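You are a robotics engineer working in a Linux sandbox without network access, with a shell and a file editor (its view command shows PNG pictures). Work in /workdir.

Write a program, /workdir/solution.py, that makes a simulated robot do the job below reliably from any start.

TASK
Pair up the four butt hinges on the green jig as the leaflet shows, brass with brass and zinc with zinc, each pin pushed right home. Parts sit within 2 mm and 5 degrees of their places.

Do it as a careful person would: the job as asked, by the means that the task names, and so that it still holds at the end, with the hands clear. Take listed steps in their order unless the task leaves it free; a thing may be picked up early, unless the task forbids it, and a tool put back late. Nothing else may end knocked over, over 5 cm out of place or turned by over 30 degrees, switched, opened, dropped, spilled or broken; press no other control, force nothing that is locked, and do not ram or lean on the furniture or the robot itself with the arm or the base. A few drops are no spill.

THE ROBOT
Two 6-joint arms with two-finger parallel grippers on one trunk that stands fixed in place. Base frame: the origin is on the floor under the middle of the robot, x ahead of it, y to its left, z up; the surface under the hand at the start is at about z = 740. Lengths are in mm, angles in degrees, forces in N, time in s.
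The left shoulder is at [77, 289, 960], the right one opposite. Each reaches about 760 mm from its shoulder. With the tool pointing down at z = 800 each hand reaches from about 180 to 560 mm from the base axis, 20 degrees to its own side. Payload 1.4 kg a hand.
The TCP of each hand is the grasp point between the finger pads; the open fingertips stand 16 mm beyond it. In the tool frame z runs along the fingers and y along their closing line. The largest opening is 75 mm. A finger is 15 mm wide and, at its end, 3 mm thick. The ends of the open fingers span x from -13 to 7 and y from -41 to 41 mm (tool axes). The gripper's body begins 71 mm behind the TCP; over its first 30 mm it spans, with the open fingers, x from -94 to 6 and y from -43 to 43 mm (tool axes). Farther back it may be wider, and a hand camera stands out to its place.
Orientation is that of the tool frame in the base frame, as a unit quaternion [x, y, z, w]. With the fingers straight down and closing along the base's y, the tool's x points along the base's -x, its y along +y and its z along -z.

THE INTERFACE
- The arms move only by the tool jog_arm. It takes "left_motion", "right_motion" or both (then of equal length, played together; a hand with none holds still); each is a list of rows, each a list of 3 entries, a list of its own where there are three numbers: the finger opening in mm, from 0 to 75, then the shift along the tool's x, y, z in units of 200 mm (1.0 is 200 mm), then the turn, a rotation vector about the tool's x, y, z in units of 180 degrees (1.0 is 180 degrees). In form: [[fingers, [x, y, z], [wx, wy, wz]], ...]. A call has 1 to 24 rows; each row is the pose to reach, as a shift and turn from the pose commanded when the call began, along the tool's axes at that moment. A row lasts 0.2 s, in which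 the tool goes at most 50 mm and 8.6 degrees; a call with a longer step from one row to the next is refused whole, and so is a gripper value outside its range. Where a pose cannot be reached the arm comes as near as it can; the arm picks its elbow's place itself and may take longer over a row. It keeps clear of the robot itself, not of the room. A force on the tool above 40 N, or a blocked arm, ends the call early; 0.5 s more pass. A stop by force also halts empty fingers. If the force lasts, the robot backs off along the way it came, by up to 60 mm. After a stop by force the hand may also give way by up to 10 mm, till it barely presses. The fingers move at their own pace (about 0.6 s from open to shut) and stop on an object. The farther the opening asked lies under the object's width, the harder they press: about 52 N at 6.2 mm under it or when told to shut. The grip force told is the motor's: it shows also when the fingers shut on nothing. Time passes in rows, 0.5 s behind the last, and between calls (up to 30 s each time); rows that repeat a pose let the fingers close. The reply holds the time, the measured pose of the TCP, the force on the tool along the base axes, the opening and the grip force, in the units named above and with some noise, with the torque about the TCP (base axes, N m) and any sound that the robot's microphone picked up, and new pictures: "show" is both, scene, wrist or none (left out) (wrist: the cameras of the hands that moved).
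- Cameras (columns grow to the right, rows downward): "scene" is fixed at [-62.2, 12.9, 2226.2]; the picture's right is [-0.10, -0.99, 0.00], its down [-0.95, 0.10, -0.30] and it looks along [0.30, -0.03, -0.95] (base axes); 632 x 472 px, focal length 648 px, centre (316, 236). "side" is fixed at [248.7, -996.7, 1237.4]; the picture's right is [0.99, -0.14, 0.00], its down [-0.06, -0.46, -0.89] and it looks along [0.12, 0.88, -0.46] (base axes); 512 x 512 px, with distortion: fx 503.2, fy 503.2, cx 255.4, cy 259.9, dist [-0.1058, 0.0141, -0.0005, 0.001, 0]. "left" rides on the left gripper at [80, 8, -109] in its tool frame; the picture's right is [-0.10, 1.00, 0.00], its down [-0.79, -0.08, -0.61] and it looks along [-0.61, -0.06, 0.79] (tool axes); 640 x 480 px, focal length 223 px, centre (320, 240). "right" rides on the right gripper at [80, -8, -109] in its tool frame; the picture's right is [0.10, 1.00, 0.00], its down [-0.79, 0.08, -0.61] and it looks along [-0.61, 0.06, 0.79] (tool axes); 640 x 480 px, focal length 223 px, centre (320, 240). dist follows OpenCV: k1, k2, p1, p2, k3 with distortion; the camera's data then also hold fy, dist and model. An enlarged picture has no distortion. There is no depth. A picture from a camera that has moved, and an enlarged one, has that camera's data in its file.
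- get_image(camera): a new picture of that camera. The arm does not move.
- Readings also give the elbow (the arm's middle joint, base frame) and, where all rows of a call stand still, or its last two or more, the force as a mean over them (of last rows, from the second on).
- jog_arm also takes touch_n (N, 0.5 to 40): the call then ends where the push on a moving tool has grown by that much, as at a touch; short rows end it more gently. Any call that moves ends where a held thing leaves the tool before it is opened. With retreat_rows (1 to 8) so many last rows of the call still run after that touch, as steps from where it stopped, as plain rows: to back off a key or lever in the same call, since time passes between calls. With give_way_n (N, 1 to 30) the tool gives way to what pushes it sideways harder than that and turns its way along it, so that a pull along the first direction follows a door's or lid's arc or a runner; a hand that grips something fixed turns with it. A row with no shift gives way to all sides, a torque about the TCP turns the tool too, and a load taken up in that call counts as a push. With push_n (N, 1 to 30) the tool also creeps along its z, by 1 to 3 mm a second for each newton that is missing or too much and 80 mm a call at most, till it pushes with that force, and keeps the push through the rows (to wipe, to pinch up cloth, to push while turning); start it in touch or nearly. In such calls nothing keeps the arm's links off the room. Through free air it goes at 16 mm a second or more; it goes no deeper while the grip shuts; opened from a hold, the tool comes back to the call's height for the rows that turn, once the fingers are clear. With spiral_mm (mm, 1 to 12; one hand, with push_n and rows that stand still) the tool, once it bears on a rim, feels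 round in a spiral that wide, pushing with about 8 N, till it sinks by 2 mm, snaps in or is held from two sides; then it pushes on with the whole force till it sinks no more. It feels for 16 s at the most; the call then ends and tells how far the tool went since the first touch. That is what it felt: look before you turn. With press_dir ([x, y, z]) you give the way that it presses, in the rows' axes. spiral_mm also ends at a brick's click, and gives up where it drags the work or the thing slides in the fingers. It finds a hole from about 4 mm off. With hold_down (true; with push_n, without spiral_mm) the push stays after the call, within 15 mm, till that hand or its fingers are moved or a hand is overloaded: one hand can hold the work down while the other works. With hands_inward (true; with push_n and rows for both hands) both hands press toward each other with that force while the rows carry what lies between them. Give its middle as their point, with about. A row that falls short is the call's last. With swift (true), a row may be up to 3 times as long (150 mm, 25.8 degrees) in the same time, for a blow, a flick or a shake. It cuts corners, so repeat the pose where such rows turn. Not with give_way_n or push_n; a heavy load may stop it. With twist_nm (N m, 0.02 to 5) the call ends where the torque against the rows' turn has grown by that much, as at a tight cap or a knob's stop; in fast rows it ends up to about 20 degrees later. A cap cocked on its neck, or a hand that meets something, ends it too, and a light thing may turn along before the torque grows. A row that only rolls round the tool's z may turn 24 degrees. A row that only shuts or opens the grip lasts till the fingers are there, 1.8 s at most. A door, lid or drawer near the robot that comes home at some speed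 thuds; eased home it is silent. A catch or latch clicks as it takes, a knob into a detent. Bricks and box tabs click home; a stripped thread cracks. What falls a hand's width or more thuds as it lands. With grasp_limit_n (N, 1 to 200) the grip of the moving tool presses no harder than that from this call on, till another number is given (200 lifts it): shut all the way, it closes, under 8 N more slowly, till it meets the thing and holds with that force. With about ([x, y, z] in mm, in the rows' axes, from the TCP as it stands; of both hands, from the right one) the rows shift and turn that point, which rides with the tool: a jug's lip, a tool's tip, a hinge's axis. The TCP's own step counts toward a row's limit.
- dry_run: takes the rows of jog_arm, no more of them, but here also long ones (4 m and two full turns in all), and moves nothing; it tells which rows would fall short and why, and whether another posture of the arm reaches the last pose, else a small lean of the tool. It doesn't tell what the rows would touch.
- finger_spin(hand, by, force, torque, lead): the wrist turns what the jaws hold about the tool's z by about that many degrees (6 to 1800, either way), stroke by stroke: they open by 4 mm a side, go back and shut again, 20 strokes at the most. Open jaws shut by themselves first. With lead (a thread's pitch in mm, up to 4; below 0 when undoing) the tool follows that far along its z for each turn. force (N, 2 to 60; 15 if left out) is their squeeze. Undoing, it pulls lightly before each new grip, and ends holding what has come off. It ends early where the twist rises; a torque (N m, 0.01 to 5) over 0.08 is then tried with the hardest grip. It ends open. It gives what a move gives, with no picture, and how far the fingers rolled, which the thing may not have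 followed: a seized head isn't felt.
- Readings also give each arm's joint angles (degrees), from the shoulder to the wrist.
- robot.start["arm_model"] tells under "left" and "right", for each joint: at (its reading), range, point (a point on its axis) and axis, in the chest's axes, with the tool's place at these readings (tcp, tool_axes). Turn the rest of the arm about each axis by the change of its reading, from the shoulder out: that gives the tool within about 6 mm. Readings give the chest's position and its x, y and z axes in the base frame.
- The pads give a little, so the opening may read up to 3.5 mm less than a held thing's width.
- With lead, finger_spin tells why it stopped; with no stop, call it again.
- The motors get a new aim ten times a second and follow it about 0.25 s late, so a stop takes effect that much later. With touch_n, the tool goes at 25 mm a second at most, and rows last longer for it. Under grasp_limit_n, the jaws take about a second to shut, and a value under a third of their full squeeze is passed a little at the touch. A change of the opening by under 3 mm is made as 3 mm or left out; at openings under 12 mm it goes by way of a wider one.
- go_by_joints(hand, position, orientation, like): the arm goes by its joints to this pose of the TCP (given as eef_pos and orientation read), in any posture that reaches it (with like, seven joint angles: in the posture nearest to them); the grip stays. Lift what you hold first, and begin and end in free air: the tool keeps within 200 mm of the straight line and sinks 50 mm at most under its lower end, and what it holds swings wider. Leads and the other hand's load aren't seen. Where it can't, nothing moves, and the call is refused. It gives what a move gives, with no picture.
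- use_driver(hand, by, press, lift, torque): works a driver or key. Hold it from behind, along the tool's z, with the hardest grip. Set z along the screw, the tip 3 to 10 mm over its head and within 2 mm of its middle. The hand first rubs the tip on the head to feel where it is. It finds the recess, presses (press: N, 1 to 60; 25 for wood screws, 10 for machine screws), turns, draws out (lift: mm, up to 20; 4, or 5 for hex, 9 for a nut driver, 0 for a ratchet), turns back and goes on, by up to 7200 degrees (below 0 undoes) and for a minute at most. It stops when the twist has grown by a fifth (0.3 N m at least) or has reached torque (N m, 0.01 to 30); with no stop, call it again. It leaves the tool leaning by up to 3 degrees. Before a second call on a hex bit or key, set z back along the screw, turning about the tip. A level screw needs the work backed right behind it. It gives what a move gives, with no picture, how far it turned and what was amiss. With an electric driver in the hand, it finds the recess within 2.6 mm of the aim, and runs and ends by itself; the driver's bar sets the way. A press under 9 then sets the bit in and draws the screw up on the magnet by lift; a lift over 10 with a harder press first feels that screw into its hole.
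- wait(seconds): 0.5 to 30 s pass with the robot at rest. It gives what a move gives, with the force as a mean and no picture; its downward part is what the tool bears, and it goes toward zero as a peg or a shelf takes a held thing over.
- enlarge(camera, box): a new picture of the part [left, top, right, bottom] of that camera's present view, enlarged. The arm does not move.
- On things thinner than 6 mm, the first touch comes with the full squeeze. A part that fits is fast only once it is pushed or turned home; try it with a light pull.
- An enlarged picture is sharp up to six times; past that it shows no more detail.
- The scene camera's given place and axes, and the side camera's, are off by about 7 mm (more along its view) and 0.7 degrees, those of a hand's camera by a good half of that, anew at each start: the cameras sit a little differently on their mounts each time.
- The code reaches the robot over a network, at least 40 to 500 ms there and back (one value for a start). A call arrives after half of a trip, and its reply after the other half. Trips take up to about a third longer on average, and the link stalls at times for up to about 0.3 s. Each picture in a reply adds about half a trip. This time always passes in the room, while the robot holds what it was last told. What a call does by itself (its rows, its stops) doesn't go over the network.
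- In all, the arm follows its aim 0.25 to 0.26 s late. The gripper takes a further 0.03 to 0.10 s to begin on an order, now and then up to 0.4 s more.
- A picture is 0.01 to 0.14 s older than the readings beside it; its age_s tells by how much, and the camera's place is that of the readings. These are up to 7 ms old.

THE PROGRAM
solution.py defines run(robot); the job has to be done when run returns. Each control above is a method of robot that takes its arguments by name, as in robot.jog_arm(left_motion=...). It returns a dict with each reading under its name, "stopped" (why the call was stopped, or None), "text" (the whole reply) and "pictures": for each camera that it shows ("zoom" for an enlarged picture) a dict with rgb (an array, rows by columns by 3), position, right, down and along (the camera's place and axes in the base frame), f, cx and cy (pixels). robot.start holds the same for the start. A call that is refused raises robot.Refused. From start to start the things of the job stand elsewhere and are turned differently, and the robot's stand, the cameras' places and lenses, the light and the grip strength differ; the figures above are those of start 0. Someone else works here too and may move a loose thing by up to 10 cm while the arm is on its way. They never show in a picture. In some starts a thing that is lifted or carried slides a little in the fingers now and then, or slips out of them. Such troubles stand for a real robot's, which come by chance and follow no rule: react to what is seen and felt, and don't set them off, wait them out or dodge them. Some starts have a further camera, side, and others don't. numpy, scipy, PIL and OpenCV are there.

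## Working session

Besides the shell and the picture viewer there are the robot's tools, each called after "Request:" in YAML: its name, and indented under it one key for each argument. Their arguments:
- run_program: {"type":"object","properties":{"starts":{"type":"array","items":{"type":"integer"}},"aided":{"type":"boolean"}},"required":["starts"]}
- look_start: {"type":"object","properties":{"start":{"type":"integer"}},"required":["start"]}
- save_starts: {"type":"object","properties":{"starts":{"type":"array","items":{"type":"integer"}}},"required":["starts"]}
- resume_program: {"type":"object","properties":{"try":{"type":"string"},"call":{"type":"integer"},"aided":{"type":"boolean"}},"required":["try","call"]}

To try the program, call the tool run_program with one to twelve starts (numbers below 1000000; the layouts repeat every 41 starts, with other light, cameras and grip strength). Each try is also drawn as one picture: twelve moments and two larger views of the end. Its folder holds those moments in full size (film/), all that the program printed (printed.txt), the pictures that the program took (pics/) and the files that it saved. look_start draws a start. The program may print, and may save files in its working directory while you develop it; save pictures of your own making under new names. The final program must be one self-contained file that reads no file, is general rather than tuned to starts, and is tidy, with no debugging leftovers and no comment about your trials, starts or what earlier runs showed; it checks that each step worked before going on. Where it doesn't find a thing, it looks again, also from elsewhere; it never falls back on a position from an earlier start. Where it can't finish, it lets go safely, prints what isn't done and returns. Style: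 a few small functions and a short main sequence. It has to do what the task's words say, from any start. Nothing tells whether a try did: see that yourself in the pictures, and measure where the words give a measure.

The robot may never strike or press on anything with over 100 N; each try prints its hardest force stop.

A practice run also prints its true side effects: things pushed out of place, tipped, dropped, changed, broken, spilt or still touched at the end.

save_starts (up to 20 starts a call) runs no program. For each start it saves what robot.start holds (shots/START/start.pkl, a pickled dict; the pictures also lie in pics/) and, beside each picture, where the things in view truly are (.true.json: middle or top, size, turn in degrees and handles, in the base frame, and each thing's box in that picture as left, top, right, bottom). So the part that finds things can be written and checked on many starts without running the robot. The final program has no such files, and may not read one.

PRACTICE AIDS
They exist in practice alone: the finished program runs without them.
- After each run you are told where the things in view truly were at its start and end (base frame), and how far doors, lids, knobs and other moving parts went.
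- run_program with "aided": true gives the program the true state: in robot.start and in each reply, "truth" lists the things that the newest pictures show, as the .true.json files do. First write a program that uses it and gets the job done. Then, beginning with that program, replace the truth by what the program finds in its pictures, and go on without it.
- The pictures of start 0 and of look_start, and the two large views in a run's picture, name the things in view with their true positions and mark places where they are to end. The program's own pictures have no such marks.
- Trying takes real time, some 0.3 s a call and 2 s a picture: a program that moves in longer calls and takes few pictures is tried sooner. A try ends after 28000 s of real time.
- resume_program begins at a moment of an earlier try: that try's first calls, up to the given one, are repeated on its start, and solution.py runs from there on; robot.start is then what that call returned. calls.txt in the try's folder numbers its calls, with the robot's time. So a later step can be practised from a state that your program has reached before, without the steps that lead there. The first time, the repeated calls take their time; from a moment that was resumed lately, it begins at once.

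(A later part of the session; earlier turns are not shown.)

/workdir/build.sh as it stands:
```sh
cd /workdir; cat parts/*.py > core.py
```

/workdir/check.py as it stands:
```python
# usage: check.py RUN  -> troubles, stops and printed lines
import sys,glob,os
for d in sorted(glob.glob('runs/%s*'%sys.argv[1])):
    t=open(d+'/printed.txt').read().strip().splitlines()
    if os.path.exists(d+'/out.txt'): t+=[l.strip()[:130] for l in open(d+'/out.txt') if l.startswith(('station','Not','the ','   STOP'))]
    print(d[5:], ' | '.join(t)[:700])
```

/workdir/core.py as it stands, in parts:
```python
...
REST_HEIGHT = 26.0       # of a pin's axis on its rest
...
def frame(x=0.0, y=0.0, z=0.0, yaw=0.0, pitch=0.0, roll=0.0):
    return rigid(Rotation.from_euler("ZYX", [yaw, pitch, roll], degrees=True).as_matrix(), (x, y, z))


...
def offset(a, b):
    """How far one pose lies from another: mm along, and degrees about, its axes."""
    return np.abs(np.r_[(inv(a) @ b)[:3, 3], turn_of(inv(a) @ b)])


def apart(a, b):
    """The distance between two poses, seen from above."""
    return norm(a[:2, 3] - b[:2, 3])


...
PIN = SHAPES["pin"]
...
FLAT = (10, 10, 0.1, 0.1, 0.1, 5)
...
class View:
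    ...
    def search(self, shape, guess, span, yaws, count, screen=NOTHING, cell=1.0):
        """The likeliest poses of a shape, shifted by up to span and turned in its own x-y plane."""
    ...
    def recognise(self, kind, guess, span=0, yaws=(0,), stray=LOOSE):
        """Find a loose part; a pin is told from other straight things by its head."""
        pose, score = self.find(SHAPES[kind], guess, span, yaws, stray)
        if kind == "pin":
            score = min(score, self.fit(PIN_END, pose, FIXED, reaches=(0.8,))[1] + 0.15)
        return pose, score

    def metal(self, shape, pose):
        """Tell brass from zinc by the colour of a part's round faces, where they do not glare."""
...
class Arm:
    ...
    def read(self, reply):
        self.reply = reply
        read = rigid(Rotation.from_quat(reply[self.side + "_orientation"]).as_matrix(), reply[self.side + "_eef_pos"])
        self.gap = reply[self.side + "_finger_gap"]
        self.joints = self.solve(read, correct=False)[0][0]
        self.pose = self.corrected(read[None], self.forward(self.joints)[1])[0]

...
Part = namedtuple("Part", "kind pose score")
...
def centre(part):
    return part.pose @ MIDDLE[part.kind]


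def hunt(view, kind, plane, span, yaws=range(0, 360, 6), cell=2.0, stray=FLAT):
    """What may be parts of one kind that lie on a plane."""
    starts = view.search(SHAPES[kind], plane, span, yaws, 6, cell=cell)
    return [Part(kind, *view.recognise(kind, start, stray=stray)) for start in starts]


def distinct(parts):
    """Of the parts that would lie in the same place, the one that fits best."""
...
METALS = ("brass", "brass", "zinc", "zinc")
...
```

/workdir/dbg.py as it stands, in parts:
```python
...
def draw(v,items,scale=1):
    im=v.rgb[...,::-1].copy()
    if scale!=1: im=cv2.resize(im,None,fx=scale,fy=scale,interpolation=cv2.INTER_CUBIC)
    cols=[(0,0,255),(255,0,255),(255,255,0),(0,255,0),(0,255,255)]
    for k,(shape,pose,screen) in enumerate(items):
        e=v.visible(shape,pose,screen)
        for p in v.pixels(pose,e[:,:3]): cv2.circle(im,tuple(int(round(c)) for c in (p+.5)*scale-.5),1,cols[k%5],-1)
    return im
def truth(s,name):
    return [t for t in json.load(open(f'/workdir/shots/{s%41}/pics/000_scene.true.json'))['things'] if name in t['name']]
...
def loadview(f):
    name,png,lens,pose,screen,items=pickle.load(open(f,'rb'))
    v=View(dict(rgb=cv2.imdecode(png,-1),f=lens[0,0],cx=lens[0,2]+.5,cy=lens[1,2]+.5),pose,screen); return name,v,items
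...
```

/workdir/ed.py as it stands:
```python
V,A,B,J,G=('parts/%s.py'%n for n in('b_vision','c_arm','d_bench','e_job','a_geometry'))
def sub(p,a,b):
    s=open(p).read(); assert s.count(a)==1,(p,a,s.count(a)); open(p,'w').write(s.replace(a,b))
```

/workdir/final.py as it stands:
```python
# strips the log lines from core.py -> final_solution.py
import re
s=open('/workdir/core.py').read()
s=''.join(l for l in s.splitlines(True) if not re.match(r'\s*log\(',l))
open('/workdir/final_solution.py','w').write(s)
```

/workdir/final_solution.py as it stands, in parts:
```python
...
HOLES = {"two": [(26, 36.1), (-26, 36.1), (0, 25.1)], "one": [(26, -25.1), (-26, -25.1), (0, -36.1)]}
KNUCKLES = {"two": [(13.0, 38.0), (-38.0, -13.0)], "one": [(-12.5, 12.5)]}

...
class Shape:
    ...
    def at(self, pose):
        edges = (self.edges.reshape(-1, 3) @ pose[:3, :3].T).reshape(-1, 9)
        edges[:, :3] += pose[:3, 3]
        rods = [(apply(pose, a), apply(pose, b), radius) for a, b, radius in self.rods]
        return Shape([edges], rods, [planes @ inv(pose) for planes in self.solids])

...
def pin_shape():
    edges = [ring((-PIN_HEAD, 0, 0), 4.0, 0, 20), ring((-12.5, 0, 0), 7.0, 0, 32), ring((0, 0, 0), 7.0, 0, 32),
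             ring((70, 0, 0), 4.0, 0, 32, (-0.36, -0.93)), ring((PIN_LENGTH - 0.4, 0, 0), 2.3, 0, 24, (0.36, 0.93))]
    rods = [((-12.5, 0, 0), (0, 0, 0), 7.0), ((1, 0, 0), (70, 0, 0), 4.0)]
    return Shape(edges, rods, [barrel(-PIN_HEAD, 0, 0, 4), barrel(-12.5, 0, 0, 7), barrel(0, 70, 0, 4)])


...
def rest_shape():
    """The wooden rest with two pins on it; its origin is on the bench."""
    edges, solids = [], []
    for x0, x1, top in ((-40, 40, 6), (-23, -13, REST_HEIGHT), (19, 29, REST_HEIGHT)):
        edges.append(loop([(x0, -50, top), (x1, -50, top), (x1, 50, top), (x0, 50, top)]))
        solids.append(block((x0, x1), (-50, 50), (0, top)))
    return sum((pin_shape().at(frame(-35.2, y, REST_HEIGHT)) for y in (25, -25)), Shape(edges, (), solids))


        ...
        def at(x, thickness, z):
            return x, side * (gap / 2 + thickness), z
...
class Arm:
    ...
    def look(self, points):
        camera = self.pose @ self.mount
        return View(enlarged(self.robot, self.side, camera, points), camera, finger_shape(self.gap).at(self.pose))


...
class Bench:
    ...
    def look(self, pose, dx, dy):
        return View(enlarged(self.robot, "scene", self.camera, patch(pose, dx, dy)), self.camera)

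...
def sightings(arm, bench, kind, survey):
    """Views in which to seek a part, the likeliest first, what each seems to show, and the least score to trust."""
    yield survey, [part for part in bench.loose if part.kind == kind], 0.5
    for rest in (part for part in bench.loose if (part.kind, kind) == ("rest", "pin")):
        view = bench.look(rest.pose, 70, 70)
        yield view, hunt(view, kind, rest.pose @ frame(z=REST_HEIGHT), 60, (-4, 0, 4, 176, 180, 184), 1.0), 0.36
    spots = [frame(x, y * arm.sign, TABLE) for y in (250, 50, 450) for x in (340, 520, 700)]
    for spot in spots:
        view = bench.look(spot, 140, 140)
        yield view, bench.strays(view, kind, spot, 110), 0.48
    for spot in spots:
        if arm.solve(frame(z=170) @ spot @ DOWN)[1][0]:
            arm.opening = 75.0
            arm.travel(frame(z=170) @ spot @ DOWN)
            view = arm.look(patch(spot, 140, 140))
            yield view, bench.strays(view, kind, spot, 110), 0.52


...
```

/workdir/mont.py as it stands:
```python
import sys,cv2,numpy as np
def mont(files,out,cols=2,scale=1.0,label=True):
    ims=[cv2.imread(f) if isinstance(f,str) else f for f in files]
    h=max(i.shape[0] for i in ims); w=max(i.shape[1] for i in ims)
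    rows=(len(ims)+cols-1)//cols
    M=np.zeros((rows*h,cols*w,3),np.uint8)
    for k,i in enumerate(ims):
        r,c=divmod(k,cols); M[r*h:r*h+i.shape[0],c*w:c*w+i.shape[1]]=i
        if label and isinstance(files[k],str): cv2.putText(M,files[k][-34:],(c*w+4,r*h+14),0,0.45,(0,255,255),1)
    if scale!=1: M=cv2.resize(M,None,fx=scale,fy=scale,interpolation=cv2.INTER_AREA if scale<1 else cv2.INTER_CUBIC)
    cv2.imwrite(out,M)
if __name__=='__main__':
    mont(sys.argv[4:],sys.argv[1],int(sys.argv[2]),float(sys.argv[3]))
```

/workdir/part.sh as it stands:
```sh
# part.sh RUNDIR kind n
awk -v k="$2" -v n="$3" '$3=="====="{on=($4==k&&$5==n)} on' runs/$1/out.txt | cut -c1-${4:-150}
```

Request:
run_program:
  starts: [1004,1005,1006,1007,1008,1009,1010,1011,1012,1013,1014,1015]
  aided: false

```text
start 1004: the program ran to its end; ended at 887 s after 415 calls; force stops 0; side effects: none; picture: runs/035_start1004/film.png
truly, at the start (base frame, mm): brass two-knuckle leaf middle [470.0, 411.0, 747.0], turned -30.0 degrees; brass one-knuckle leaf middle [349.0, 194.0, 747.0], turned -172.0 degrees; brass hinge pin middle [588.0, 477.0, 766.0], turned -104.0 degrees; brass two-knuckle leaf middle [506.0, 571.0, 747.0], turned 43.0 degrees; brass one-knuckle leaf middle [369.0, 522.0, 747.0], turned -31.0 degrees; brass hinge pin middle [575.0, 429.0, 766.0], turned -104.0 degrees; zinc two-knuckle leaf middle [412.0, -96.0, 747.0], turned 2.0 degrees; zinc one-knuckle leaf middle [312.0, -24.0, 747.0], turned 82.0 degrees; zinc hinge pin middle [609.0, -233.0, 766.0], turned -74.0 degrees; zinc two-knuckle leaf middle [431.0, -223.0, 747.0], turned 99.0 degrees; zinc one-knuckle leaf middle [291.0, -266.0, 747.0], turned -65.0 degrees; zinc hinge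 pin middle [623.0, -281.0, 766.0], turned -74.0 degrees; zinc pin rest middle [622.0, -256.0, 753.0], turned -74.0 degrees; brass pin rest middle [587.0, 452.0, 753.0], turned -104.0 degrees
truly, at the end (base frame, mm): brass two-knuckle leaf middle [485.0, 278.0, 777.0], turned -90.0 degrees; brass one-knuckle leaf middle [485.0, 240.0, 777.0], turned -90.0 degrees; brass hinge pin middle [477.0, 153.0, 777.0], turned -90.0 degrees; brass two-knuckle leaf middle [485.0, 172.0, 777.0], turned -89.0 degrees; brass one-knuckle leaf middle [485.0, 134.0, 777.0], turned -90.0 degrees; brass hinge pin middle [477.0, 259.0, 777.0], turned -90.0 degrees; zinc two-knuckle leaf middle [485.0, 66.0, 777.0], turned -89.0 degrees; zinc one-knuckle leaf middle [485.0, 28.0, 777.0], turned -90.0 degrees; zinc hinge pin middle [477.0, 47.0, 777.0], turned -90.0 degrees; zinc two-knuckle leaf middle [485.0, -40.0, 777.0], turned -89.0 degrees; zinc one-knuckle leaf middle [485.0, -79.0, 777.0], turned -90.0 degrees; zinc hinge pin middle [477.0, -59.0, 777.0], turned -89.0 degrees

start 1005: the program ran to its end; ended at 866 s after 415 calls; force stops 0; side effects: none; picture: runs/035_start1005/film.png
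truly, at the start (base frame, mm): brass two-knuckle leaf middle [417.0, 107.0, 747.0], turned -93.0 degrees; brass one-knuckle leaf middle [366.0, 210.0, 747.0], turned -158.0 degrees; brass hinge pin middle [745.0, 188.0, 766.0], turned -116.0 degrees; brass two-knuckle leaf middle [499.0, 310.0, 747.0], turned 168.0 degrees; brass one-knuckle leaf middle [391.0, 357.0, 747.0], turned -157.0 degrees; brass hinge pin middle [722.0, 143.0, 766.0], turned -116.0 degrees; zinc two-knuckle leaf middle [505.0, -329.0, 747.0], turned -86.0 degrees; zinc one-knuckle leaf middle [391.0, -164.0, 747.0], turned -10.0 degrees; zinc hinge pin middle [647.0, -345.0, 766.0], turned -92.0 degrees; zinc two-knuckle leaf middle [403.0, -516.0, 747.0], turned -136.0 degrees; zinc one-knuckle leaf middle [399.0, -309.0, 747.0], turned -96.0 degrees; zinc hinge pin middle [646.0, -395.0, 766.0], turned -92.0 degrees
truly, at the end (base frame, mm): brass two-knuckle leaf middle [535.0, 128.0, 777.0], turned -90.0 degrees; brass one-knuckle leaf middle [535.0, 90.0, 777.0], turned -90.0 degrees; brass hinge pin middle [527.0, 3.0, 777.0], turned -89.0 degrees; brass two-knuckle leaf middle [535.0, 22.0, 777.0], turned -89.0 degrees; brass one-knuckle leaf middle [535.0, -16.0, 777.0], turned -90.0 degrees; brass hinge pin middle [527.0, 109.0, 777.0], turned -90.0 degrees; zinc two-knuckle leaf middle [535.0, -84.0, 777.0], turned -89.0 degrees; zinc one-knuckle leaf middle [535.0, -122.0, 777.0], turned -90.0 degrees; zinc hinge pin middle [527.0, -103.0, 777.0], turned -89.0 degrees; zinc two-knuckle leaf middle [535.0, -190.0, 777.0], turned -89.0 degrees; zinc one-knuckle leaf middle [535.0, -228.0, 777.0], turned -90.0 degrees; zinc hinge pin middle [527.0, -209.0, 777.0], turned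 -90.0 degrees

start 1006: the program ran to its end; ended at 745 s after 361 calls; force stops 0; side effects: none; picture: runs/035_start1006/film.png
truly, at the start (base frame, mm): brass two-knuckle leaf middle [388.0, 373.0, 747.0], turned -64.0 degrees; brass one-knuckle leaf middle [283.0, 166.0, 747.0], turned -27.0 degrees; brass hinge pin middle [543.0, 379.0, 766.0], turned -85.0 degrees; brass two-knuckle leaf middle [423.0, 508.0, 747.0], turned -90.0 degrees; brass one-knuckle leaf middle [268.0, 444.0, 747.0], turned 17.0 degrees; brass hinge pin middle [547.0, 329.0, 766.0], turned -85.0 degrees; zinc two-knuckle leaf middle [298.0, -43.0, 747.0], turned 46.0 degrees; zinc one-knuckle leaf middle [328.0, -261.0, 747.0], turned -90.0 degrees; zinc hinge pin middle [583.0, -246.0, 766.0], turned -102.0 degrees; zinc two-knuckle leaf middle [372.0, -373.0, 747.0], turned -133.0 degrees; zinc one-knuckle leaf middle [262.0, -358.0, 747.0], turned -4.0 degrees; zinc hinge pin middle [573.0, -295.0, 766.0], turned -102.0 degrees; brass pin rest middle [550.0, 355.0, 753.0], turned -85.0 degrees; zinc pin rest middle [584.0, -272.0, 753.0], turned -102.0 degrees
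truly, at the end (base frame, mm): brass two-knuckle leaf middle [435.0, 229.0, 777.0], turned -89.0 degrees; brass one-knuckle leaf middle [435.0, 190.0, 777.0], turned -90.0 degrees; brass hinge pin middle [427.0, 103.0, 777.0], turned -89.0 degrees; brass two-knuckle leaf middle [435.0, 123.0, 777.0], turned -89.0 degrees; brass one-knuckle leaf middle [435.0, 84.0, 777.0], turned -90.0 degrees; brass hinge pin middle [427.0, 209.0, 777.0], turned -90.0 degrees; zinc two-knuckle leaf middle [435.0, 17.0, 777.0], turned -89.0 degrees; zinc one-knuckle leaf middle [435.0, -22.0, 777.0], turned -90.0 degrees; zinc hinge pin middle [427.0, -3.0, 777.0], turned -89.0 degrees; zinc two-knuckle leaf middle [435.0, -89.0, 777.0], turned -90.0 degrees; zinc one-knuckle leaf middle [435.0, -128.0, 777.0], turned -91.0 degrees; zinc hinge pin middle [427.0, -109.0, 777.0], turned -90.0 degrees

start 1007: the program ran to its end; ended at 931 s after 400 calls; force stops 0; side effects: none; picture: runs/035_start1007/film.png
truly, at the start (base frame, mm): brass two-knuckle leaf middle [422.0, 183.0, 747.0], turned 32.0 degrees; brass one-knuckle leaf middle [306.0, 123.0, 747.0], turned 59.0 degrees; brass hinge pin middle [581.0, 248.0, 766.0], turned -79.0 degrees; brass two-knuckle leaf middle [449.0, 310.0, 747.0], turned -96.0 degrees; brass one-knuckle leaf middle [312.0, 231.0, 747.0], turned -26.0 degrees; brass hinge pin middle [590.0, 198.0, 766.0], turned -79.0 degrees; zinc two-knuckle leaf middle [442.0, -412.0, 747.0], turned 47.0 degrees; zinc one-knuckle leaf middle [355.0, -236.0, 747.0], turned -158.0 degrees; zinc hinge pin middle [596.0, -437.0, 766.0], turned -120.0 degrees; zinc two-knuckle leaf middle [354.0, -595.0, 747.0], turned -167.0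 degrees; zinc one-knuckle leaf middle [328.0, -451.0, 747.0], turned -58.0 degrees; zinc hinge pin middle [571.0, -480.0, 766.0], turned -120.0 degrees; zinc pin rest middle [588.0, -461.0, 753.0], turned -120.0 degrees; brass pin rest middle [591.0, 224.0, 753.0], turned -79.0 degrees
truly, at the end (base frame, mm): brass two-knuckle leaf middle [485.0, 78.0, 777.0], turned -89.0 degrees; brass one-knuckle leaf middle [485.0, 40.0, 777.0], turned -90.0 degrees; brass hinge pin middle [477.0, -47.0, 777.0], turned -89.0 degrees; brass two-knuckle leaf middle [485.0, -28.0, 777.0], turned -89.0 degrees; brass one-knuckle leaf middle [485.0, -66.0, 777.0], turned -90.0 degrees; brass hinge pin middle [477.0, 59.0, 777.0], turned -89.0 degrees; zinc two-knuckle leaf middle [485.0, -133.0, 777.0], turned -90.0 degrees; zinc one-knuckle leaf middle [485.0, -172.0, 777.0], turned -90.0 degrees; zinc hinge pin middle [477.0, -153.0, 777.0], turned -90.0 degrees; zinc two-knuckle leaf middle [485.0, -240.0, 777.0], turned -89.0 degrees; zinc one-knuckle leaf middle [485.0, -278.0, 777.0], turned -91.0 degrees; zinc hinge pin middle [477.0, -259.0, 777.0], turned -90.0 degrees

start 1008: the program ran to its end; ended at 874 s after 426 calls; force stops 0; side effects: none; picture: runs/035_start1008/film.png
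truly, at the start (base frame, mm): brass two-knuckle leaf middle [452.0, 294.0, 747.0], turned -89.0 degrees; brass one-knuckle leaf middle [342.0, 173.0, 747.0], turned -141.0 degrees; brass hinge pin middle [563.0, 308.0, 766.0], turned -101.0 degrees; brass two-knuckle leaf middle [481.0, 416.0, 747.0], turned -140.0 degrees; brass one-knuckle leaf middle [314.0, 403.0, 747.0], turned -26.0 degrees; brass hinge pin middle [554.0, 259.0, 766.0], turned -101.0 degrees; zinc two-knuckle leaf middle [449.0, -333.0, 747.0], turned 30.0 degrees; zinc one-knuckle leaf middle [342.0, -155.0, 747.0], turned -125.0 degrees; zinc hinge pin middle [567.0, -303.0, 766.0], turned -77.0 degrees; zinc two-knuckle leaf middle [419.0, -514.0, 747.0], turned 143.0 degrees; zinc one-knuckle leaf middle [347.0, -396.0, 747.0], turned 83.0 degrees; zinc hinge pin middle [578.0, -352.0, 766.0], turned -77.0 degrees; zinc pin rest middle [578.0, -326.0, 753.0], turned -77.0 degrees
truly, at the end (base frame, mm): brass two-knuckle leaf middle [485.0, 179.0, 777.0], turned -89.0 degrees; brass one-knuckle leaf middle [485.0, 140.0, 777.0], turned -90.0 degrees; brass hinge pin middle [477.0, 53.0, 777.0], turned -89.0 degrees; brass two-knuckle leaf middle [485.0, 73.0, 777.0], turned -89.0 degrees; brass one-knuckle leaf middle [485.0, 34.0, 777.0], turned -90.0 degrees; brass hinge pin middle [477.0, 159.0, 777.0], turned -89.0 degrees; zinc two-knuckle leaf middle [485.0, -33.0, 777.0], turned -90.0 degrees; zinc one-knuckle leaf middle [485.0, -72.0, 777.0], turned -90.0 degrees; zinc hinge pin middle [477.0, -53.0, 777.0], turned -90.0 degrees; zinc two-knuckle leaf middle [485.0, -139.0, 777.0], turned -90.0 degrees; zinc one-knuckle leaf middle [485.0, -178.0, 777.0], turned -90.0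 degrees; zinc hinge pin middle [477.0, -159.0, 777.0], turned -89.0 degrees

start 1009: the program ran to its end; ended at 866 s after 377 calls; force stops 0; side effects: none; picture: runs/035_start1009/film.png
truly, at the start (base frame, mm): brass two-knuckle leaf middle [352.0, 274.0, 747.0], turned -52.0 degrees; brass one-knuckle leaf middle [305.0, 164.0, 747.0], turned -156.0 degrees; brass hinge pin middle [527.0, 371.0, 766.0], turned -86.0 degrees; brass two-knuckle leaf middle [354.0, 462.0, 747.0], turned -134.0 degrees; brass one-knuckle leaf middle [259.0, 283.0, 747.0], turned -172.0 degrees; brass hinge pin middle [531.0, 321.0, 766.0], turned -86.0 degrees; zinc two-knuckle leaf middle [409.0, -247.0, 747.0], turned 173.0 degrees; zinc one-knuckle leaf middle [309.0, -234.0, 747.0], turned -121.0 degrees; zinc hinge pin middle [514.0, -225.0, 766.0], turned -94.0 degrees; zinc two-knuckle leaf middle [447.0, -371.0, 747.0], turned -77.0 degrees; zinc one-knuckle leaf middle [299.0, -439.0, 747.0], turned -164.0 degrees; zinc hinge pin middle [510.0, -275.0, 766.0], turned -94.0 degrees; zinc pin rest middle [517.0, -250.0, 753.0], turned -94.0 degrees; brass pin rest middle [534.0, 346.0, 753.0], turned -86.0 degrees; butt hinge leaflet middle [713.0, -41.0, 873.0], turned -96.0 degrees
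truly, at the end (base frame, mm): brass two-knuckle leaf middle [435.0, 228.0, 777.0], turned -90.0 degrees; brass one-knuckle leaf middle [435.0, 190.0, 777.0], turned -90.0 degrees; brass hinge pin middle [427.0, 103.0, 777.0], turned -90.0 degrees; brass two-knuckle leaf middle [435.0, 122.0, 777.0], turned -90.0 degrees; brass one-knuckle leaf middle [435.0, 84.0, 777.0], turned -90.0 degrees; brass hinge pin middle [427.0, 209.0, 777.0], turned -90.0 degrees; zinc two-knuckle leaf middle [435.0, 17.0, 777.0], turned -90.0 degrees; zinc one-knuckle leaf middle [435.0, -23.0, 777.0], turned -90.0 degrees; zinc hinge pin middle [514.0, -225.0, 766.0], turned -94.0 degrees; zinc two-knuckle leaf middle [435.0, -90.0, 777.0], turned -91.0 degrees; zinc one-knuckle leaf middle [435.0, -128.0, 777.0], turned -90.0 degrees; zinc hinge pin middle [510.0, -275.0, 766.0], turned -94.0 degrees

start 1010: the program ran to its end; ended at 839 s after 387 calls; force stops 0; side effects: none; picture: runs/035_start1010/film.png
truly, at the start (base frame, mm): brass two-knuckle leaf middle [313.0, 62.0, 747.0], turned -66.0 degrees; brass one-knuckle leaf middle [255.0, 175.0, 747.0], turned 35.0 degrees; brass hinge pin middle [576.0, 273.0, 766.0], turned -88.0 degrees; brass two-knuckle leaf middle [438.0, 282.0, 747.0], turned 5.0 degrees; brass one-knuckle leaf middle [341.0, 303.0, 747.0], turned -153.0 degrees; brass hinge pin middle [577.0, 223.0, 766.0], turned -88.0 degrees; zinc two-knuckle leaf middle [414.0, -411.0, 747.0], turned -78.0 degrees; zinc one-knuckle leaf middle [314.0, -232.0, 747.0], turned -38.0 degrees; zinc hinge pin middle [557.0, -380.0, 766.0], turned -87.0 degrees; zinc two-knuckle leaf middle [432.0, -576.0, 747.0], turned 146.0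 degrees; zinc one-knuckle leaf middle [276.0, -431.0, 747.0], turned 162.0 degrees; zinc hinge pin middle [559.0, -430.0, 766.0], turned -87.0 degrees; zinc pin rest middle [563.0, -405.0, 753.0], turned -87.0 degrees; brass pin rest middle [582.0, 248.0, 753.0], turned -88.0 degrees
truly, at the end (base frame, mm): brass two-knuckle leaf middle [435.0, 79.0, 777.0], turned -89.0 degrees; brass one-knuckle leaf middle [435.0, 40.0, 777.0], turned -90.0 degrees; brass hinge pin middle [427.0, -47.0, 777.0], turned -90.0 degrees; brass two-knuckle leaf middle [435.0, -27.0, 777.0], turned -89.0 degrees; brass one-knuckle leaf middle [435.0, -66.0, 777.0], turned -90.0 degrees; brass hinge pin middle [427.0, 59.0, 777.0], turned -89.0 degrees; zinc two-knuckle leaf middle [435.0, -133.0, 777.0], turned -89.0 degrees; zinc one-knuckle leaf middle [435.0, -172.0, 777.0], turned -91.0 degrees; zinc hinge pin middle [427.0, -153.0, 777.0], turned -90.0 degrees; zinc two-knuckle leaf middle [435.0, -239.0, 777.0], turned -89.0 degrees; zinc one-knuckle leaf middle [435.0, -278.0, 777.0], turned -90.0 degrees; zinc hinge pin middle [427.0, -259.0, 777.0], turned -89.0 degrees

start 1011: the program ran to its end; ended at 1007 s after 473 calls; force stops 1, the hardest at 40 N; side effects: none; picture: runs/035_start1011/film.png
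truly, at the start (base frame, mm): brass two-knuckle leaf middle [353.0, 215.0, 747.0], turned -179.0 degrees; brass one-knuckle leaf middle [393.0, 331.0, 747.0], turned 2.0 degrees; brass hinge pin middle [559.0, 406.0, 766.0], turned -81.0 degrees; brass two-knuckle leaf middle [427.0, 492.0, 747.0], turned -10.0 degrees; brass one-knuckle leaf middle [306.0, 460.0, 747.0], turned 111.0 degrees; brass hinge pin middle [567.0, 357.0, 766.0], turned -81.0 degrees; zinc two-knuckle leaf middle [437.0, -236.0, 747.0], turned 19.0 degrees; zinc one-knuckle leaf middle [352.0, -109.0, 747.0], turned 134.0 degrees; zinc hinge pin middle [591.0, -277.0, 766.0], turned -95.0 degrees; zinc two-knuckle leaf middle [468.0, -360.0, 747.0], turned 113.0 degrees; zinc one-knuckle leaf middle [363.0, -343.0, 747.0], turned 81.0 degrees; zinc hinge pin middle [587.0, -327.0, 766.0], turned -95.0 degrees; brass pin rest middle [568.0, 383.0, 753.0], turned -81.0 degrees; zinc pin rest middle [594.0, -303.0, 753.0], turned -95.0 degrees; butt hinge leaflet middle [715.0, 66.0, 873.0], turned -105.0 degrees
truly, at the end (base frame, mm): brass two-knuckle leaf middle [485.0, 229.0, 777.0], turned -89.0 degrees; brass one-knuckle leaf middle [485.0, 190.0, 777.0], turned -90.0 degrees; brass hinge pin middle [477.0, 103.0, 777.0], turned -89.0 degrees; brass two-knuckle leaf middle [485.0, 123.0, 777.0], turned -89.0 degrees; brass one-knuckle leaf middle [485.0, 84.0, 777.0], turned -90.0 degrees; brass hinge pin middle [477.0, 209.0, 777.0], turned -89.0 degrees; zinc two-knuckle leaf middle [485.0, 17.0, 777.0], turned -89.0 degrees; zinc one-knuckle leaf middle [485.0, -22.0, 777.0], turned -90.0 degrees; zinc hinge pin middle [477.0, -3.0, 777.0], turned -89.0 degrees; zinc two-knuckle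 leaf middle [485.0, -89.0, 777.0], turned -90.0 degrees; zinc one-knuckle leaf middle [485.0, -128.0, 777.0], turned -90.0 degrees; zinc hinge pin middle [477.0, -109.0, 777.0], turned -90.0 degrees

start 1012: the program ran to its end; ended at 946 s after 435 calls; force stops 0; side effects: none; picture: runs/035_start1012/film.png
truly, at the start (base frame, mm): brass two-knuckle leaf middle [420.0, 383.0, 747.0], turned -129.0 degrees; brass one-knuckle leaf middle [321.0, 257.0, 747.0], turned 135.0 degrees; brass hinge pin middle [689.0, 440.0, 766.0], turned -112.0 degrees; brass two-knuckle leaf middle [542.0, 495.0, 747.0], turned -68.0 degrees; brass one-knuckle leaf middle [375.0, 500.0, 747.0], turned 171.0 degrees; brass hinge pin middle [671.0, 394.0, 766.0], turned -112.0 degrees; zinc two-knuckle leaf middle [439.0, -201.0, 747.0], turned -60.0 degrees; zinc one-knuckle leaf middle [302.0, -18.0, 747.0], turned -34.0 degrees; zinc hinge pin middle [604.0, -237.0, 766.0], turned -83.0 degrees; zinc two-knuckle leaf middle [461.0, -355.0, 747.0], turned -76.0 degrees; zinc one-knuckle leaf middle [303.0, -142.0, 747.0], turned 177.0 degrees; zinc hinge pin middle [610.0, -286.0, 766.0], turned -83.0 degrees
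truly, at the end (base frame, mm): brass two-knuckle leaf middle [485.0, 279.0, 777.0], turned -89.0 degrees; brass one-knuckle leaf middle [485.0, 240.0, 777.0], turned -90.0 degrees; brass hinge pin middle [477.0, 153.0, 777.0], turned -89.0 degrees; brass two-knuckle leaf middle [485.0, 173.0, 777.0], turned -89.0 degrees; brass one-knuckle leaf middle [485.0, 134.0, 777.0], turned -90.0 degrees; brass hinge pin middle [477.0, 259.0, 777.0], turned -89.0 degrees; zinc two-knuckle leaf middle [485.0, 67.0, 777.0], turned -89.0 degrees; zinc one-knuckle leaf middle [485.0, 28.0, 777.0], turned -90.0 degrees; zinc hinge pin middle [477.0, 47.0, 777.0], turned -90.0 degrees; zinc two-knuckle leaf middle [485.0, -39.0, 777.0], turned -89.0 degrees; zinc one-knuckle leaf middle [485.0, -78.0, 777.0], turned -90.0 degrees; zinc hinge pin middle [477.0, -59.0, 777.0], turned -89.0 degrees

start 1013: the program ran to its end; ended at 1086 s after 408 calls; force stops 0; side effects: none; picture: runs/035_start1013/film.png
truly, at the start (base frame, mm): brass two-knuckle leaf middle [400.0, 184.0, 747.0], turned -90.0 degrees; brass one-knuckle leaf middle [284.0, 68.0, 747.0], turned -32.0 degrees; brass hinge pin middle [499.0, 250.0, 766.0], turned -72.0 degrees; brass two-knuckle leaf middle [375.0, 390.0, 747.0], turned -34.0 degrees; brass one-knuckle leaf middle [289.0, 254.0, 747.0], turned 26.0 degrees; brass hinge pin middle [515.0, 203.0, 766.0], turned -72.0 degrees; zinc two-knuckle leaf middle [443.0, -393.0, 747.0], turned -112.0 degrees; zinc one-knuckle leaf middle [267.0, -366.0, 747.0], turned -76.0 degrees; zinc hinge pin middle [641.0, -333.0, 766.0], turned -93.0 degrees; zinc two-knuckle leaf middle [530.0, -555.0, 747.0], turned -3.0 degrees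; zinc one-knuckle leaf middle [279.0, -463.0, 747.0], turned 21.0 degrees; zinc hinge pin middle [638.0, -383.0, 766.0], turned -93.0 degrees; brass pin rest middle [512.0, 228.0, 753.0], turned -72.0 degrees; zinc pin rest middle [645.0, -358.0, 753.0], turned -93.0 degrees; butt hinge leaflet middle [722.0, -30.0, 873.0], turned -77.0 degrees
truly, at the end (base frame, mm): brass two-knuckle leaf middle [435.0, 78.0, 777.0], turned -89.0 degrees; brass one-knuckle leaf middle [435.0, 40.0, 777.0], turned -90.0 degrees; brass hinge pin middle [427.0, -47.0, 777.0], turned -90.0 degrees; brass two-knuckle leaf middle [435.0, -28.0, 777.0], turned -89.0 degrees; brass one-knuckle leaf middle [435.0, -66.0, 777.0], turned -90.0 degrees; brass hinge pin middle [427.0, 59.0, 777.0], turned -89.0 degrees; zinc two-knuckle leaf middle [435.0, -134.0, 777.0], turned -89.0 degrees; zinc one-knuckle leaf middle [435.0, -172.0, 777.0], turned -90.0 degrees; zinc hinge pin middle [427.0, -153.0, 777.0], turned -90.0 degrees; zinc two-knuckle leaf middle [435.0, -240.0, 777.0], turned -89.0 degrees; zinc one-knuckle leaf middle [435.0, -278.0, 777.0], turned -90.0 degrees; zinc hinge pin middle [427.0, -259.0, 777.0], turned -90.0 degrees

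start 1014: the program ran to its end; ended at 991 s after 406 calls; force stops 0; side effects: none; picture: runs/035_start1014/film.png
truly, at the start (base frame, mm): brass two-knuckle leaf middle [513.0, 359.0, 747.0], turned 77.0 degrees; brass one-knuckle leaf middle [373.0, 332.0, 747.0], turned -171.0 degrees; brass hinge pin middle [638.0, 467.0, 766.0], turned -58.0 degrees; brass two-knuckle leaf middle [523.0, 486.0, 747.0], turned 179.0 degrees; brass one-knuckle leaf middle [376.0, 562.0, 747.0], turned 126.0 degrees; brass hinge pin middle [665.0, 425.0, 766.0], turned -58.0 degrees; zinc two-knuckle leaf middle [473.0, -205.0, 747.0], turned -77.0 degrees; zinc one-knuckle leaf middle [337.0, -52.0, 747.0], turned -2.0 degrees; zinc hinge pin middle [608.0, -190.0, 766.0], turned -94.0 degrees; zinc two-knuckle leaf middle [491.0, -354.0, 747.0], turned -36.0 degrees; zinc one-knuckle leaf middle [365.0, -347.0, 747.0], turned 8.0 degrees; zinc hinge pin middle [604.0, -240.0, 766.0], turned -94.0 degrees
truly, at the end (base frame, mm): brass two-knuckle leaf middle [485.0, 279.0, 777.0], turned -90.0 degrees; brass one-knuckle leaf middle [485.0, 240.0, 777.0], turned -90.0 degrees; brass hinge pin middle [477.0, 153.0, 777.0], turned -90.0 degrees; brass two-knuckle leaf middle [485.0, 173.0, 777.0], turned -89.0 degrees; brass one-knuckle leaf middle [485.0, 134.0, 777.0], turned -90.0 degrees; brass hinge pin middle [477.0, 259.0, 777.0], turned -90.0 degrees; zinc two-knuckle leaf middle [485.0, 67.0, 777.0], turned -89.0 degrees; zinc one-knuckle leaf middle [485.0, 28.0, 777.0], turned -90.0 degrees; zinc hinge pin middle [477.0, 47.0, 777.0], turned -90.0 degrees; zinc two-knuckle leaf middle [485.0, -39.0, 777.0], turned -89.0 degrees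; zinc one-knuckle leaf middle [485.0, -78.0, 777.0], turned -91.0 degrees; zinc hinge pin middle [477.0, -59.0, 777.0], turned -90.0 degrees

start 1015: the program ran to its end; ended at 906 s after 397 calls; force stops 0; side effects: none; picture: runs/035_start1015/film.png
truly, at the start (base frame, mm): brass two-knuckle leaf middle [398.0, 261.0, 747.0], turned -112.0 degrees; brass one-knuckle leaf middle [235.0, 152.0, 747.0], turned -73.0 degrees; brass hinge pin middle [507.0, 328.0, 766.0], turned -93.0 degrees; brass two-knuckle leaf middle [514.0, 440.0, 747.0], turned -26.0 degrees; brass one-knuckle leaf middle [259.0, 297.0, 747.0], turned -176.0 degrees; brass hinge pin middle [504.0, 278.0, 766.0], turned -93.0 degrees; zinc two-knuckle leaf middle [420.0, -342.0, 747.0], turned -83.0 degrees; zinc one-knuckle leaf middle [281.0, -171.0, 747.0], turned -105.0 degrees; zinc hinge pin middle [598.0, -270.0, 766.0], turned -92.0 degrees; zinc two-knuckle leaf middle [520.0, -467.0, 747.0], turned 40.0 degrees; zinc one-knuckle leaf middle [257.0, -328.0, 747.0], turned -87.0 degrees; zinc hinge pin middle [596.0, -320.0, 766.0], turned -92.0 degrees; zinc pin rest middle [602.0, -295.0, 753.0], turned -92.0 degrees; brass pin rest middle [511.0, 303.0, 753.0], turned -93.0 degrees
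truly, at the end (base frame, mm): brass two-knuckle leaf middle [435.0, 129.0, 777.0], turned -89.0 degrees; brass one-knuckle leaf middle [435.0, 90.0, 777.0], turned -90.0 degrees; brass hinge pin middle [427.0, 3.0, 777.0], turned -90.0 degrees; brass two-knuckle leaf middle [435.0, 23.0, 777.0], turned -89.0 degrees; brass one-knuckle leaf middle [435.0, -16.0, 777.0], turned -90.0 degrees; brass hinge pin middle [427.0, 109.0, 777.0], turned -90.0 degrees; zinc two-knuckle leaf middle [435.0, -83.0, 777.0], turned -90.0 degrees; zinc one-knuckle leaf middle [435.0, -122.0, 777.0], turned -90.0 degrees; zinc hinge pin middle [427.0, -103.0, 777.0], turned -90.0 degrees; zinc two-knuckle leaf middle [435.0, -189.0, 777.0], turned -89.0 degrees; zinc one-knuckle leaf middle [435.0, -228.0, 777.0], turned -90.0 degrees; zinc hinge pin middle [427.0, -209.0, 777.0], turned -90.0 degrees
```

```bash
cd /workdir; python3 check.py 035 | cut -c1-420; sh part.sh 035_start1009 pin 2 190 | head -30; grep -n -B4 -A3 "STOP" runs/035_start1011/out.txt | cut -c1-170 | head -40
```

```text
035_start1004 
035_start1005 station 1, brass one-knuckle leaf: it is not where it was
035_start1006 
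035_start1007 station 3, zinc two-knuckle leaf: it is not where it was
035_start1008 
035_start1009 Not done: the zinc pin of station 3 | Not done: the zinc pin of station 4
035_start1010 
035_start1011 STOP stopped in row 1 (right hand): the force on the tool passed its limit at 40 N (the readings are from after the stop); the com | station 2, brass pin: it is not where it was | station 2, brass pin: it is not where it was
035_start1012 
035_start1013 station 2, brass two-knuckle leaf: it is not where it was
035_start1014 station 3, zinc two-knuckle leaf: it is not where it was
035_start1015 station 2, brass one-knuckle leaf: it is not where it was
 783 c339 =====  pin 2
 783 c340 survey #210 [rest (518.6 -247.7 740.0|y-3.2 p0.0 r0.0) 0.52]
 783 c340 parts #211
 783 c341 parts #212 [(549.4 -220.1 766.0|y176.9 p-0.0 r-0.0) 0.47 brass] [(548.7 -270.3 766.0|y176.9 p-0.0 r-0.0) 0.45 brass]
 783 c342 parts #213
 783 c343 parts #214
 783 c344 parts #215 [(666.2 -301.0 746.9|y-19.7 p-0.4 r-0.1) 0.47 zinc]
 783 c345 parts #216
 783 c346 parts #217
 783 c347 parts #218 [(620.4 -78.2 747.0|y94.8 p-7.0 r0.0) 0.39 zinc] [(643.8 -76.2 747.0|y78.0 p-6.5 r-0.0) 0.37 zinc] [(648.4 -73.0 747.0|y-17.4 p0.8 r0.1) 0.32 zinc] [(738.5 37.4 747.1|y-
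 783 c348 parts #219 [(278.2 -518.6 747.2|y-89.0 p-0.6 r-0.1) 0.30 zinc]
 783 c349 parts #220 [(602.9 -392.9 747.0|y-21.1 p0.0 r-0.0) 0.32 zinc]
 783 c350 parts #221
 808 c352 parts #222
 813 c354 parts #223
 819 c356 parts #224
164- 486 c232 plan  [0.17 (-4.6 0.0 19.9|y180.0 p20.0 r180.0) None]
165- 496 c236 locate #123 (362.2 -98.4 739.2|y-39.1 p-0.4 r-0.5) 0.86 1
166- 499 c238 locate #124 (362.0 -98.5 739.0|y-39.0 p-0.4 r-0.6) 0.84 1
167- 501 c239 down  (0.6 -1.2 -1.1|y0.1 p0.1 r0.4)
168:   STOP stopped in row 1 (right hand): the force on the tool passed its limit at 40 N (the readings are from after the stop); the commanded pose is now the measured o
169- 502 c240 gripped  13.20 (0.2 0.1 -2.2|y0.3 p0.0 r0.2)
170- 504 c242 held #125 (0.1 0.1 0.6|y0.4 p0.2 r0.2) 0.79
171- 511 c245 held #126 (-0.1 -0.0 0.1|y-0.2 p0.3 r-0.1) 0.78
```

```bash
cd /workdir && sh part.sh 035_start1011 pin 1 170 | head -22; python3 - <<'E'
from dbg import *
from mont import mont
ims=[]
for f in ('runs/035_start1009/v212.pkl','runs/035_start1009/v213.pkl'):
    name,v,items=loadview(f); ims+=[v.rgb[...,::-1].copy()]
name,v,items=loadview('runs/035_start1009/v212.pkl'); ims.insert(1,draw(v,items))
mont(ims,'m.png',3,0.8)
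E
```

```text
 738 c371 =====  pin 1
 738 c372 survey #211 [rest (569.1 381.2 740.0|y9.4 p-0.0 r0.0) 0.55]
 738 c372 parts #212
 738 c373 parts #213 [(530.3 399.2 766.0|y9.4 p-0.0 r0.0) 0.57 brass] [(606.6 332.6 766.0|y-170.4 p0.0 r-0.0) 0.43 brass]
 738 c373 plan  [17.43 (-4.4 -0.0 11.6|y-0.0 p20.0 r180.0) (420.6 394.8 747.0|y-60.0 p0.0 r0.0)]
 753 c375 locate #214 (603.1 332.9 773.4|y-171.6 p26.3 r-0.5) 0.38 16
station 2, brass pin: it is not where it was
 766 c377 =====  pin 1
 766 c378 survey #215 [rest (569.1 381.2 740.0|y9.4 p-0.0 r0.0) 0.53]
 766 c378 strays #216 [(264.3 33.9 747.0|y-119.5 p1.7 r0.0) 0.06] [(303.1 -5.6 747.0|y-150.8 p-2.1 r0.0) 0.04]
 766 c378 parts #217
 766 c379 parts #218 [(530.3 399.2 766.0|y9.4 p-0.0 r0.0) 0.57 brass] [(608.3 332.7 766.0|y-170.6 p0.0 r-0.0) 0.40 brass]
 766 c379 plan  [8.28 (-4.4 -0.0 11.6|y-0.0 p20.0 r180.0) (420.6 394.8 747.0|y-60.0 p0.0 r0.0)]
 783 c381 locate #219 (612.6 343.4 805.2|y-171.1 p23.9 r-0.3) 0.37 16
station 2, brass pin: it is not where it was
 796 c383 =====  pin 1
 796 c384 survey #220 [rest (569.1 381.2 740.0|y9.4 p-0.0 r0.0) 0.53]
 796 c384 strays #221
 796 c384 parts #222
 796 c385 parts #223 [(530.3 399.2 766.0|y9.4 p-0.0 r0.0) 0.57 brass] [(608.5 332.7 766.0|y-170.7 p0.0 r-0.0) 0.41 brass]
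 796 c385 plan  [0.00 (-12.6 0.0 11.5|y180.0 p15.0 r180.0) None]
 809 c387 locate #224 (530.4 402.1 765.3|y9.2 p-0.3 r0.0) 0.76 1
```

View /workdir/m.png

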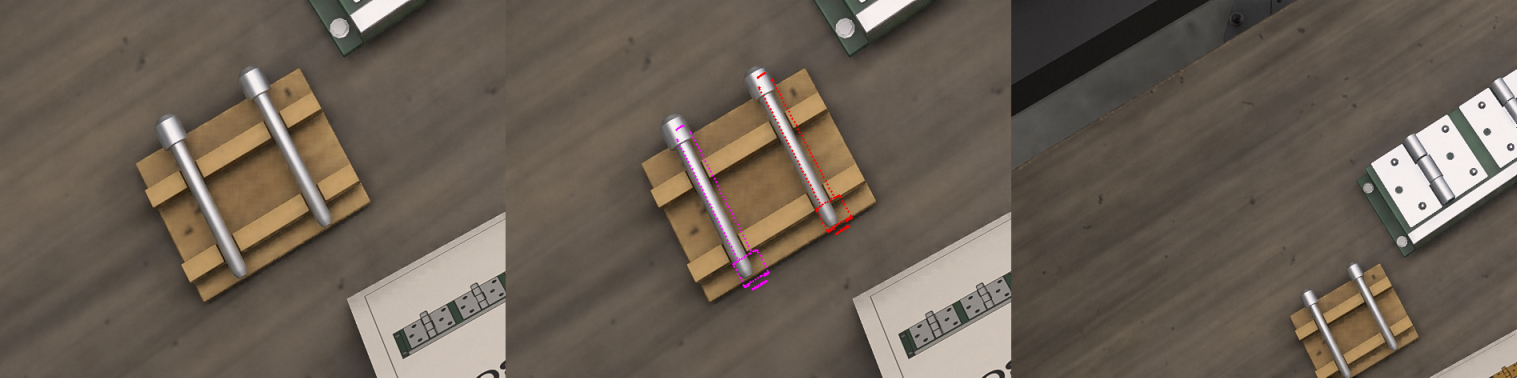

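```bash
cd /workdir && cat > z47.py <<'E'
# pins on the rest: dataset and variants
import glob,re,os
from dbg import *
from multiprocessing import Pool
def parse(t):
    m=re.search(r'\((\S+) (\S+) (\S+)\|y(\S+) p(\S+) r([^)]+)\)',t); return frame(*map(float,m.groups()))
def cases():
    C=[]
    for f in sorted(glob.glob('runs/0[23][0-9]_*/out.txt')):
        if f[5:8]<'029': continue
        s=int(f.split('start')[1].split('/')[0]); L=open(f).read().splitlines(); seen=set()
        for i,l in enumerate(L):
            w=l.split()
            if len(w)>4 and w[2]=='=====' and w[3]=='pin' and w[4] not in seen:
                seen.add(w[4]); rs=re.findall(r'\[rest (\([^)]*\)) (\S+)\]',L[i+1])
                if not rs: print('no rest',f,w[4]); continue
                C.append((f[:-7]+'v%03d.pkl'%int(L[i+3].split()[3][1:]),s,int(w[4]),parse(rs[0][0]),float(rs[0][1]),len(rs)))
    return C
def old(v,rest): return hunt(v,'pin',rest@frame(z=REST_HEIGHT),60,(-4,0,4,176,180,184),1.0)
def grooves(v,rest):
    starts=[rest@frame(yaw=yaw)@frame(-35.2,y,REST_HEIGHT) for yaw in (0,180) for y in (25,-25)]
    return [Part('pin',*v.recognise('pin',s,stray=FLAT)) for s in starts]
def ahead(v,rest): return grooves(v,rest)[:2]
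def one(c):
    f,s,n,rest,sc,k=c; name,v,items=loadview(f); metal=METALS[n]
    T=[frame(*t['centre'],t['yaw']+90) for t in truth(s,metal+' hinge pin')]
    out=[]
    for fn in VAR:
        ps=[p for p in distinct(fn(v,rest)) if p.score>.3]
        out.append([(any(apart(centre(p),t)<22 and offset(t,p.pose)[5]<10 for t in T),round(p.score,2),v.metal(PIN,p.pose)==metal) for p in ps])
    return out,offset(T[0],rest)[5]
VAR=[old,grooves,ahead]
if __name__=='__main__':
    C=cases(); print(len(C),'rest scores',np.round(np.percentile([c[4] for c in C],[0,2,10,50]),2),'several rests',sum(c[5]>1 for c in C))
    with Pool(2) as P_: R=P_.map(one,C)
    print('rest reversed',sum(r[1]>90 for r in R))
    for k,fn in enumerate(VAR):
        miss=[];false=[];ts=[]
        for c,(r,_) in zip(C,R):
            good=[p for p in r[k] if p[0] and p[1]>.36 and p[2]]; ts+=[p[1] for p in good]
            if len(good)<2-c[2]%2: miss.append((c[0][5:-4],c[2],r[k]))
            false+=[p[1] for p in r[k] if p[1]>.36 and p[2] and not p[0]]
        print(fn.__name__,'missed',len(miss),'false',len(false),sorted(false)[-5:],'true',np.percentile(ts,[0,2,10,50]).round(2)); [print('  ',m) for m in miss[:8]]
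E
OMP_NUM_THREADS=1 OPENBLAS_NUM_THREADS=1 timeout 570 python3 z47.py
```

```text
184 rest scores [0.5 0.5 0.5 0.5] several rests 1
rest reversed 0
old missed 13 false 15 [0.49, 0.5, 0.51, 0.51, 0.53] true [0.4 0.5 0.5 0.6]
   ('029_start60/v162', 0, [(True, 0.47, True), (False, 0.35, True)])
   ('030_start135/v151', 0, [(False, 0.45, True), (False, 0.43, True)])
   ('033_start28/v176', 0, [(False, 0.5, True), (False, 0.49, True)])
   ('033_start28/v215', 2, [(False, 0.47, True), (False, 0.44, True)])
   ('033_start61/v215', 0, [(True, 0.57, True), (False, 0.53, True)])
   ('033_start61/v256', 2, [(False, 0.47, True), (True, 0.45, True)])
   ('034_start70/v161', 0, [(True, 0.59, True), (False, 0.51, True)])
   ('035_start1007/v142', 0, [(True, 0.58, True), (False, 0.51, True)])
grooves missed 1 false 0 [] true [0.4 0.5 0.5 0.6]
   ('035_start1009/v212', 2, [(True, 0.5, True), (False, 0.42, False)])
ahead missed 0 false 0 [] true [0.4 0.5 0.5 0.6]
```

```bash
cd /workdir && python3 - <<'E'
from ed import *
sub(G,'''KNUCKLES = {''','''GROOVES = [(-35.2, 25, REST_HEIGHT), (-35.2, -25, REST_HEIGHT)]      # where a rest holds its pins
KNUCKLES = {''')
sub(G,'''pin_shape().at(frame(-35.2, y, REST_HEIGHT)) for y in (25, -25))''','''pin_shape().at(frame(*groove)) for groove in GROOVES)''')
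sub(J,'''        view = bench.look(rest.pose, 70, 70)
''','''        view = bench.look(rest.pose, 70, 70)
        yield view, [Part(kind, *view.recognise(kind, rest.pose @ frame(*at), stray=FLAT)) for at in GROOVES], 0.36
''')
E
sh build.sh; python3 final.py; python3 lint.py final_solution.py
cat > margins.py <<'E'
import glob,re,sys,numpy as np
from collections import defaultdict
S=defaultdict(list); looks=defaultdict(list)
for f in sorted(glob.glob('runs/0[2-9][0-9]_*/out.txt')):
    if f[5:8]<sys.argv[1]: continue
    kind=''; n=0
    for l in open(f):
        w=l.split()
        if len(w)<5: continue
        if w[2]=='=====':
            kind=w[3]; looks[kind].append([0,f[5:-8]+':'+w[4]])
        if w[2] in('fingers','jig','locate','held','home','inspect','mate'):
            S[w[2],kind].append((float(re.search(r'\) (\d\.\d+)',l).group(1)),f[5:-8]+w[3][:4]))
        if w[2]=='home': looks[kind][-1][0]+=1
        if w[2]=='survey':
            for k,sc in re.findall(r'\[(\w+) \([^)]*\) (\S+)\]',l): S['survey',k].append((float(sc),f[5:-8]+w[3]))
for k,v in S.items():
    v.sort(); print(k,len(v),[v[int(q*len(v))][0] for q in(.02,.1,.5)],' '.join('%.2f:%s'%(a,b.replace('_start','/')) for a,b in v[:3]))
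for k,v in looks.items():
    v.sort(reverse=True); print(k,'looks median',v[len(v)//2][0],v[:5])
E
python3 margins.py 030
```

```text
undefined set()
('fingers', '') 72 [0.73, 0.75, 0.82] 0.72:035/1004#1 0.73:030/141#1 0.73:033/27#3
('jig', '') 72 [0.43, 0.65, 0.7] 0.41:033/24#8 0.43:033/24#4 0.58:030/129#2
('survey', 'one') 510 [0.67, 0.7, 0.76] 0.56:035/1010#35 0.57:035/1010#101 0.57:035/1010#130
('survey', 'two') 219 [0.57, 0.6, 0.67] 0.53:033/16#128 0.56:033/28#34 0.57:030/135#31
('survey', 'rest') 443 [0.46, 0.5, 0.54] 0.35:030/141#50 0.36:035/1015#106 0.37:030/126#36
('locate', 'two') 378 [0.63, 0.71, 0.8] 0.12:033/28#20 0.16:030/126#22 0.20:035/1013#24
('held', 'two') 730 [0.62, 0.69, 0.77] 0.52:034/70#61 0.53:034/16#61 0.54:034/16#44
('home', 'two') 636 [0.61, 0.65, 0.71] 0.59:030/125#37 0.60:030/125#35 0.60:030/125#39
('inspect', 'two') 136 [0.67, 0.69, 0.75] 0.65:030/129#17 0.67:030/129#30 0.67:033/16#66
('locate', 'one') 396 [0.66, 0.73, 0.81] 0.20:035/1015#88 0.25:035/1005#61 0.54:034/16#134
('held', 'one') 1273 [0.65, 0.69, 0.79] 0.48:034/16#171 0.53:034/16#140 0.56:034/16#172
('home', 'one') 1161 [0.62, 0.64, 0.69] 0.56:030/56#149 0.59:030/131#150 0.59:033/61#170
('mate', 'one') 669 [0.68, 0.71, 0.76] 0.64:035/1013(-0. 0.66:030/129(-0. 0.66:033/20(-0.
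('inspect', 'one') 137 [0.63, 0.65, 0.69] 0.62:033/61#122 0.63:033/20#106 0.63:035/1006#89
('locate', 'pin') 288 [0.69, 0.73, 0.83] 0.37:035/1011#219 0.38:035/1011#214 0.68:030/123#160
('held', 'pin') 600 [0.54, 0.69, 0.77] 0.29:030/125#193 0.44:030/56#240 0.47:030/56#230
('home', 'pin') 888 [0.52, 0.55, 0.61] 0.49:030/129#182 0.50:035/1004#182 0.50:035/1004#184
('inspect', 'pin') 159 [0.47, 0.53, 0.62] 0.45:030/129#190 0.46:030/123#156 0.47:034/44#180
two looks median 4 [[9, '035_start1011:2'], [8, '030_start135:2'], [7, '035_start1011:3'], [7, '035_start1006:0'], [7, '034_start44:3']]
one looks median 6 [[37, '030_start138:0'], [31, '035_start1009:3'], [30, '033_start61:3'], [20, '035_start1008:2'], [19, '035_start1005:2']]
pin looks median 6 [[15, '030_start56:1'], [9, '033_start61:0'], [9, '033_start20:2'], [9, '033_start16:3'], [8, '035_start1015:0']]
```

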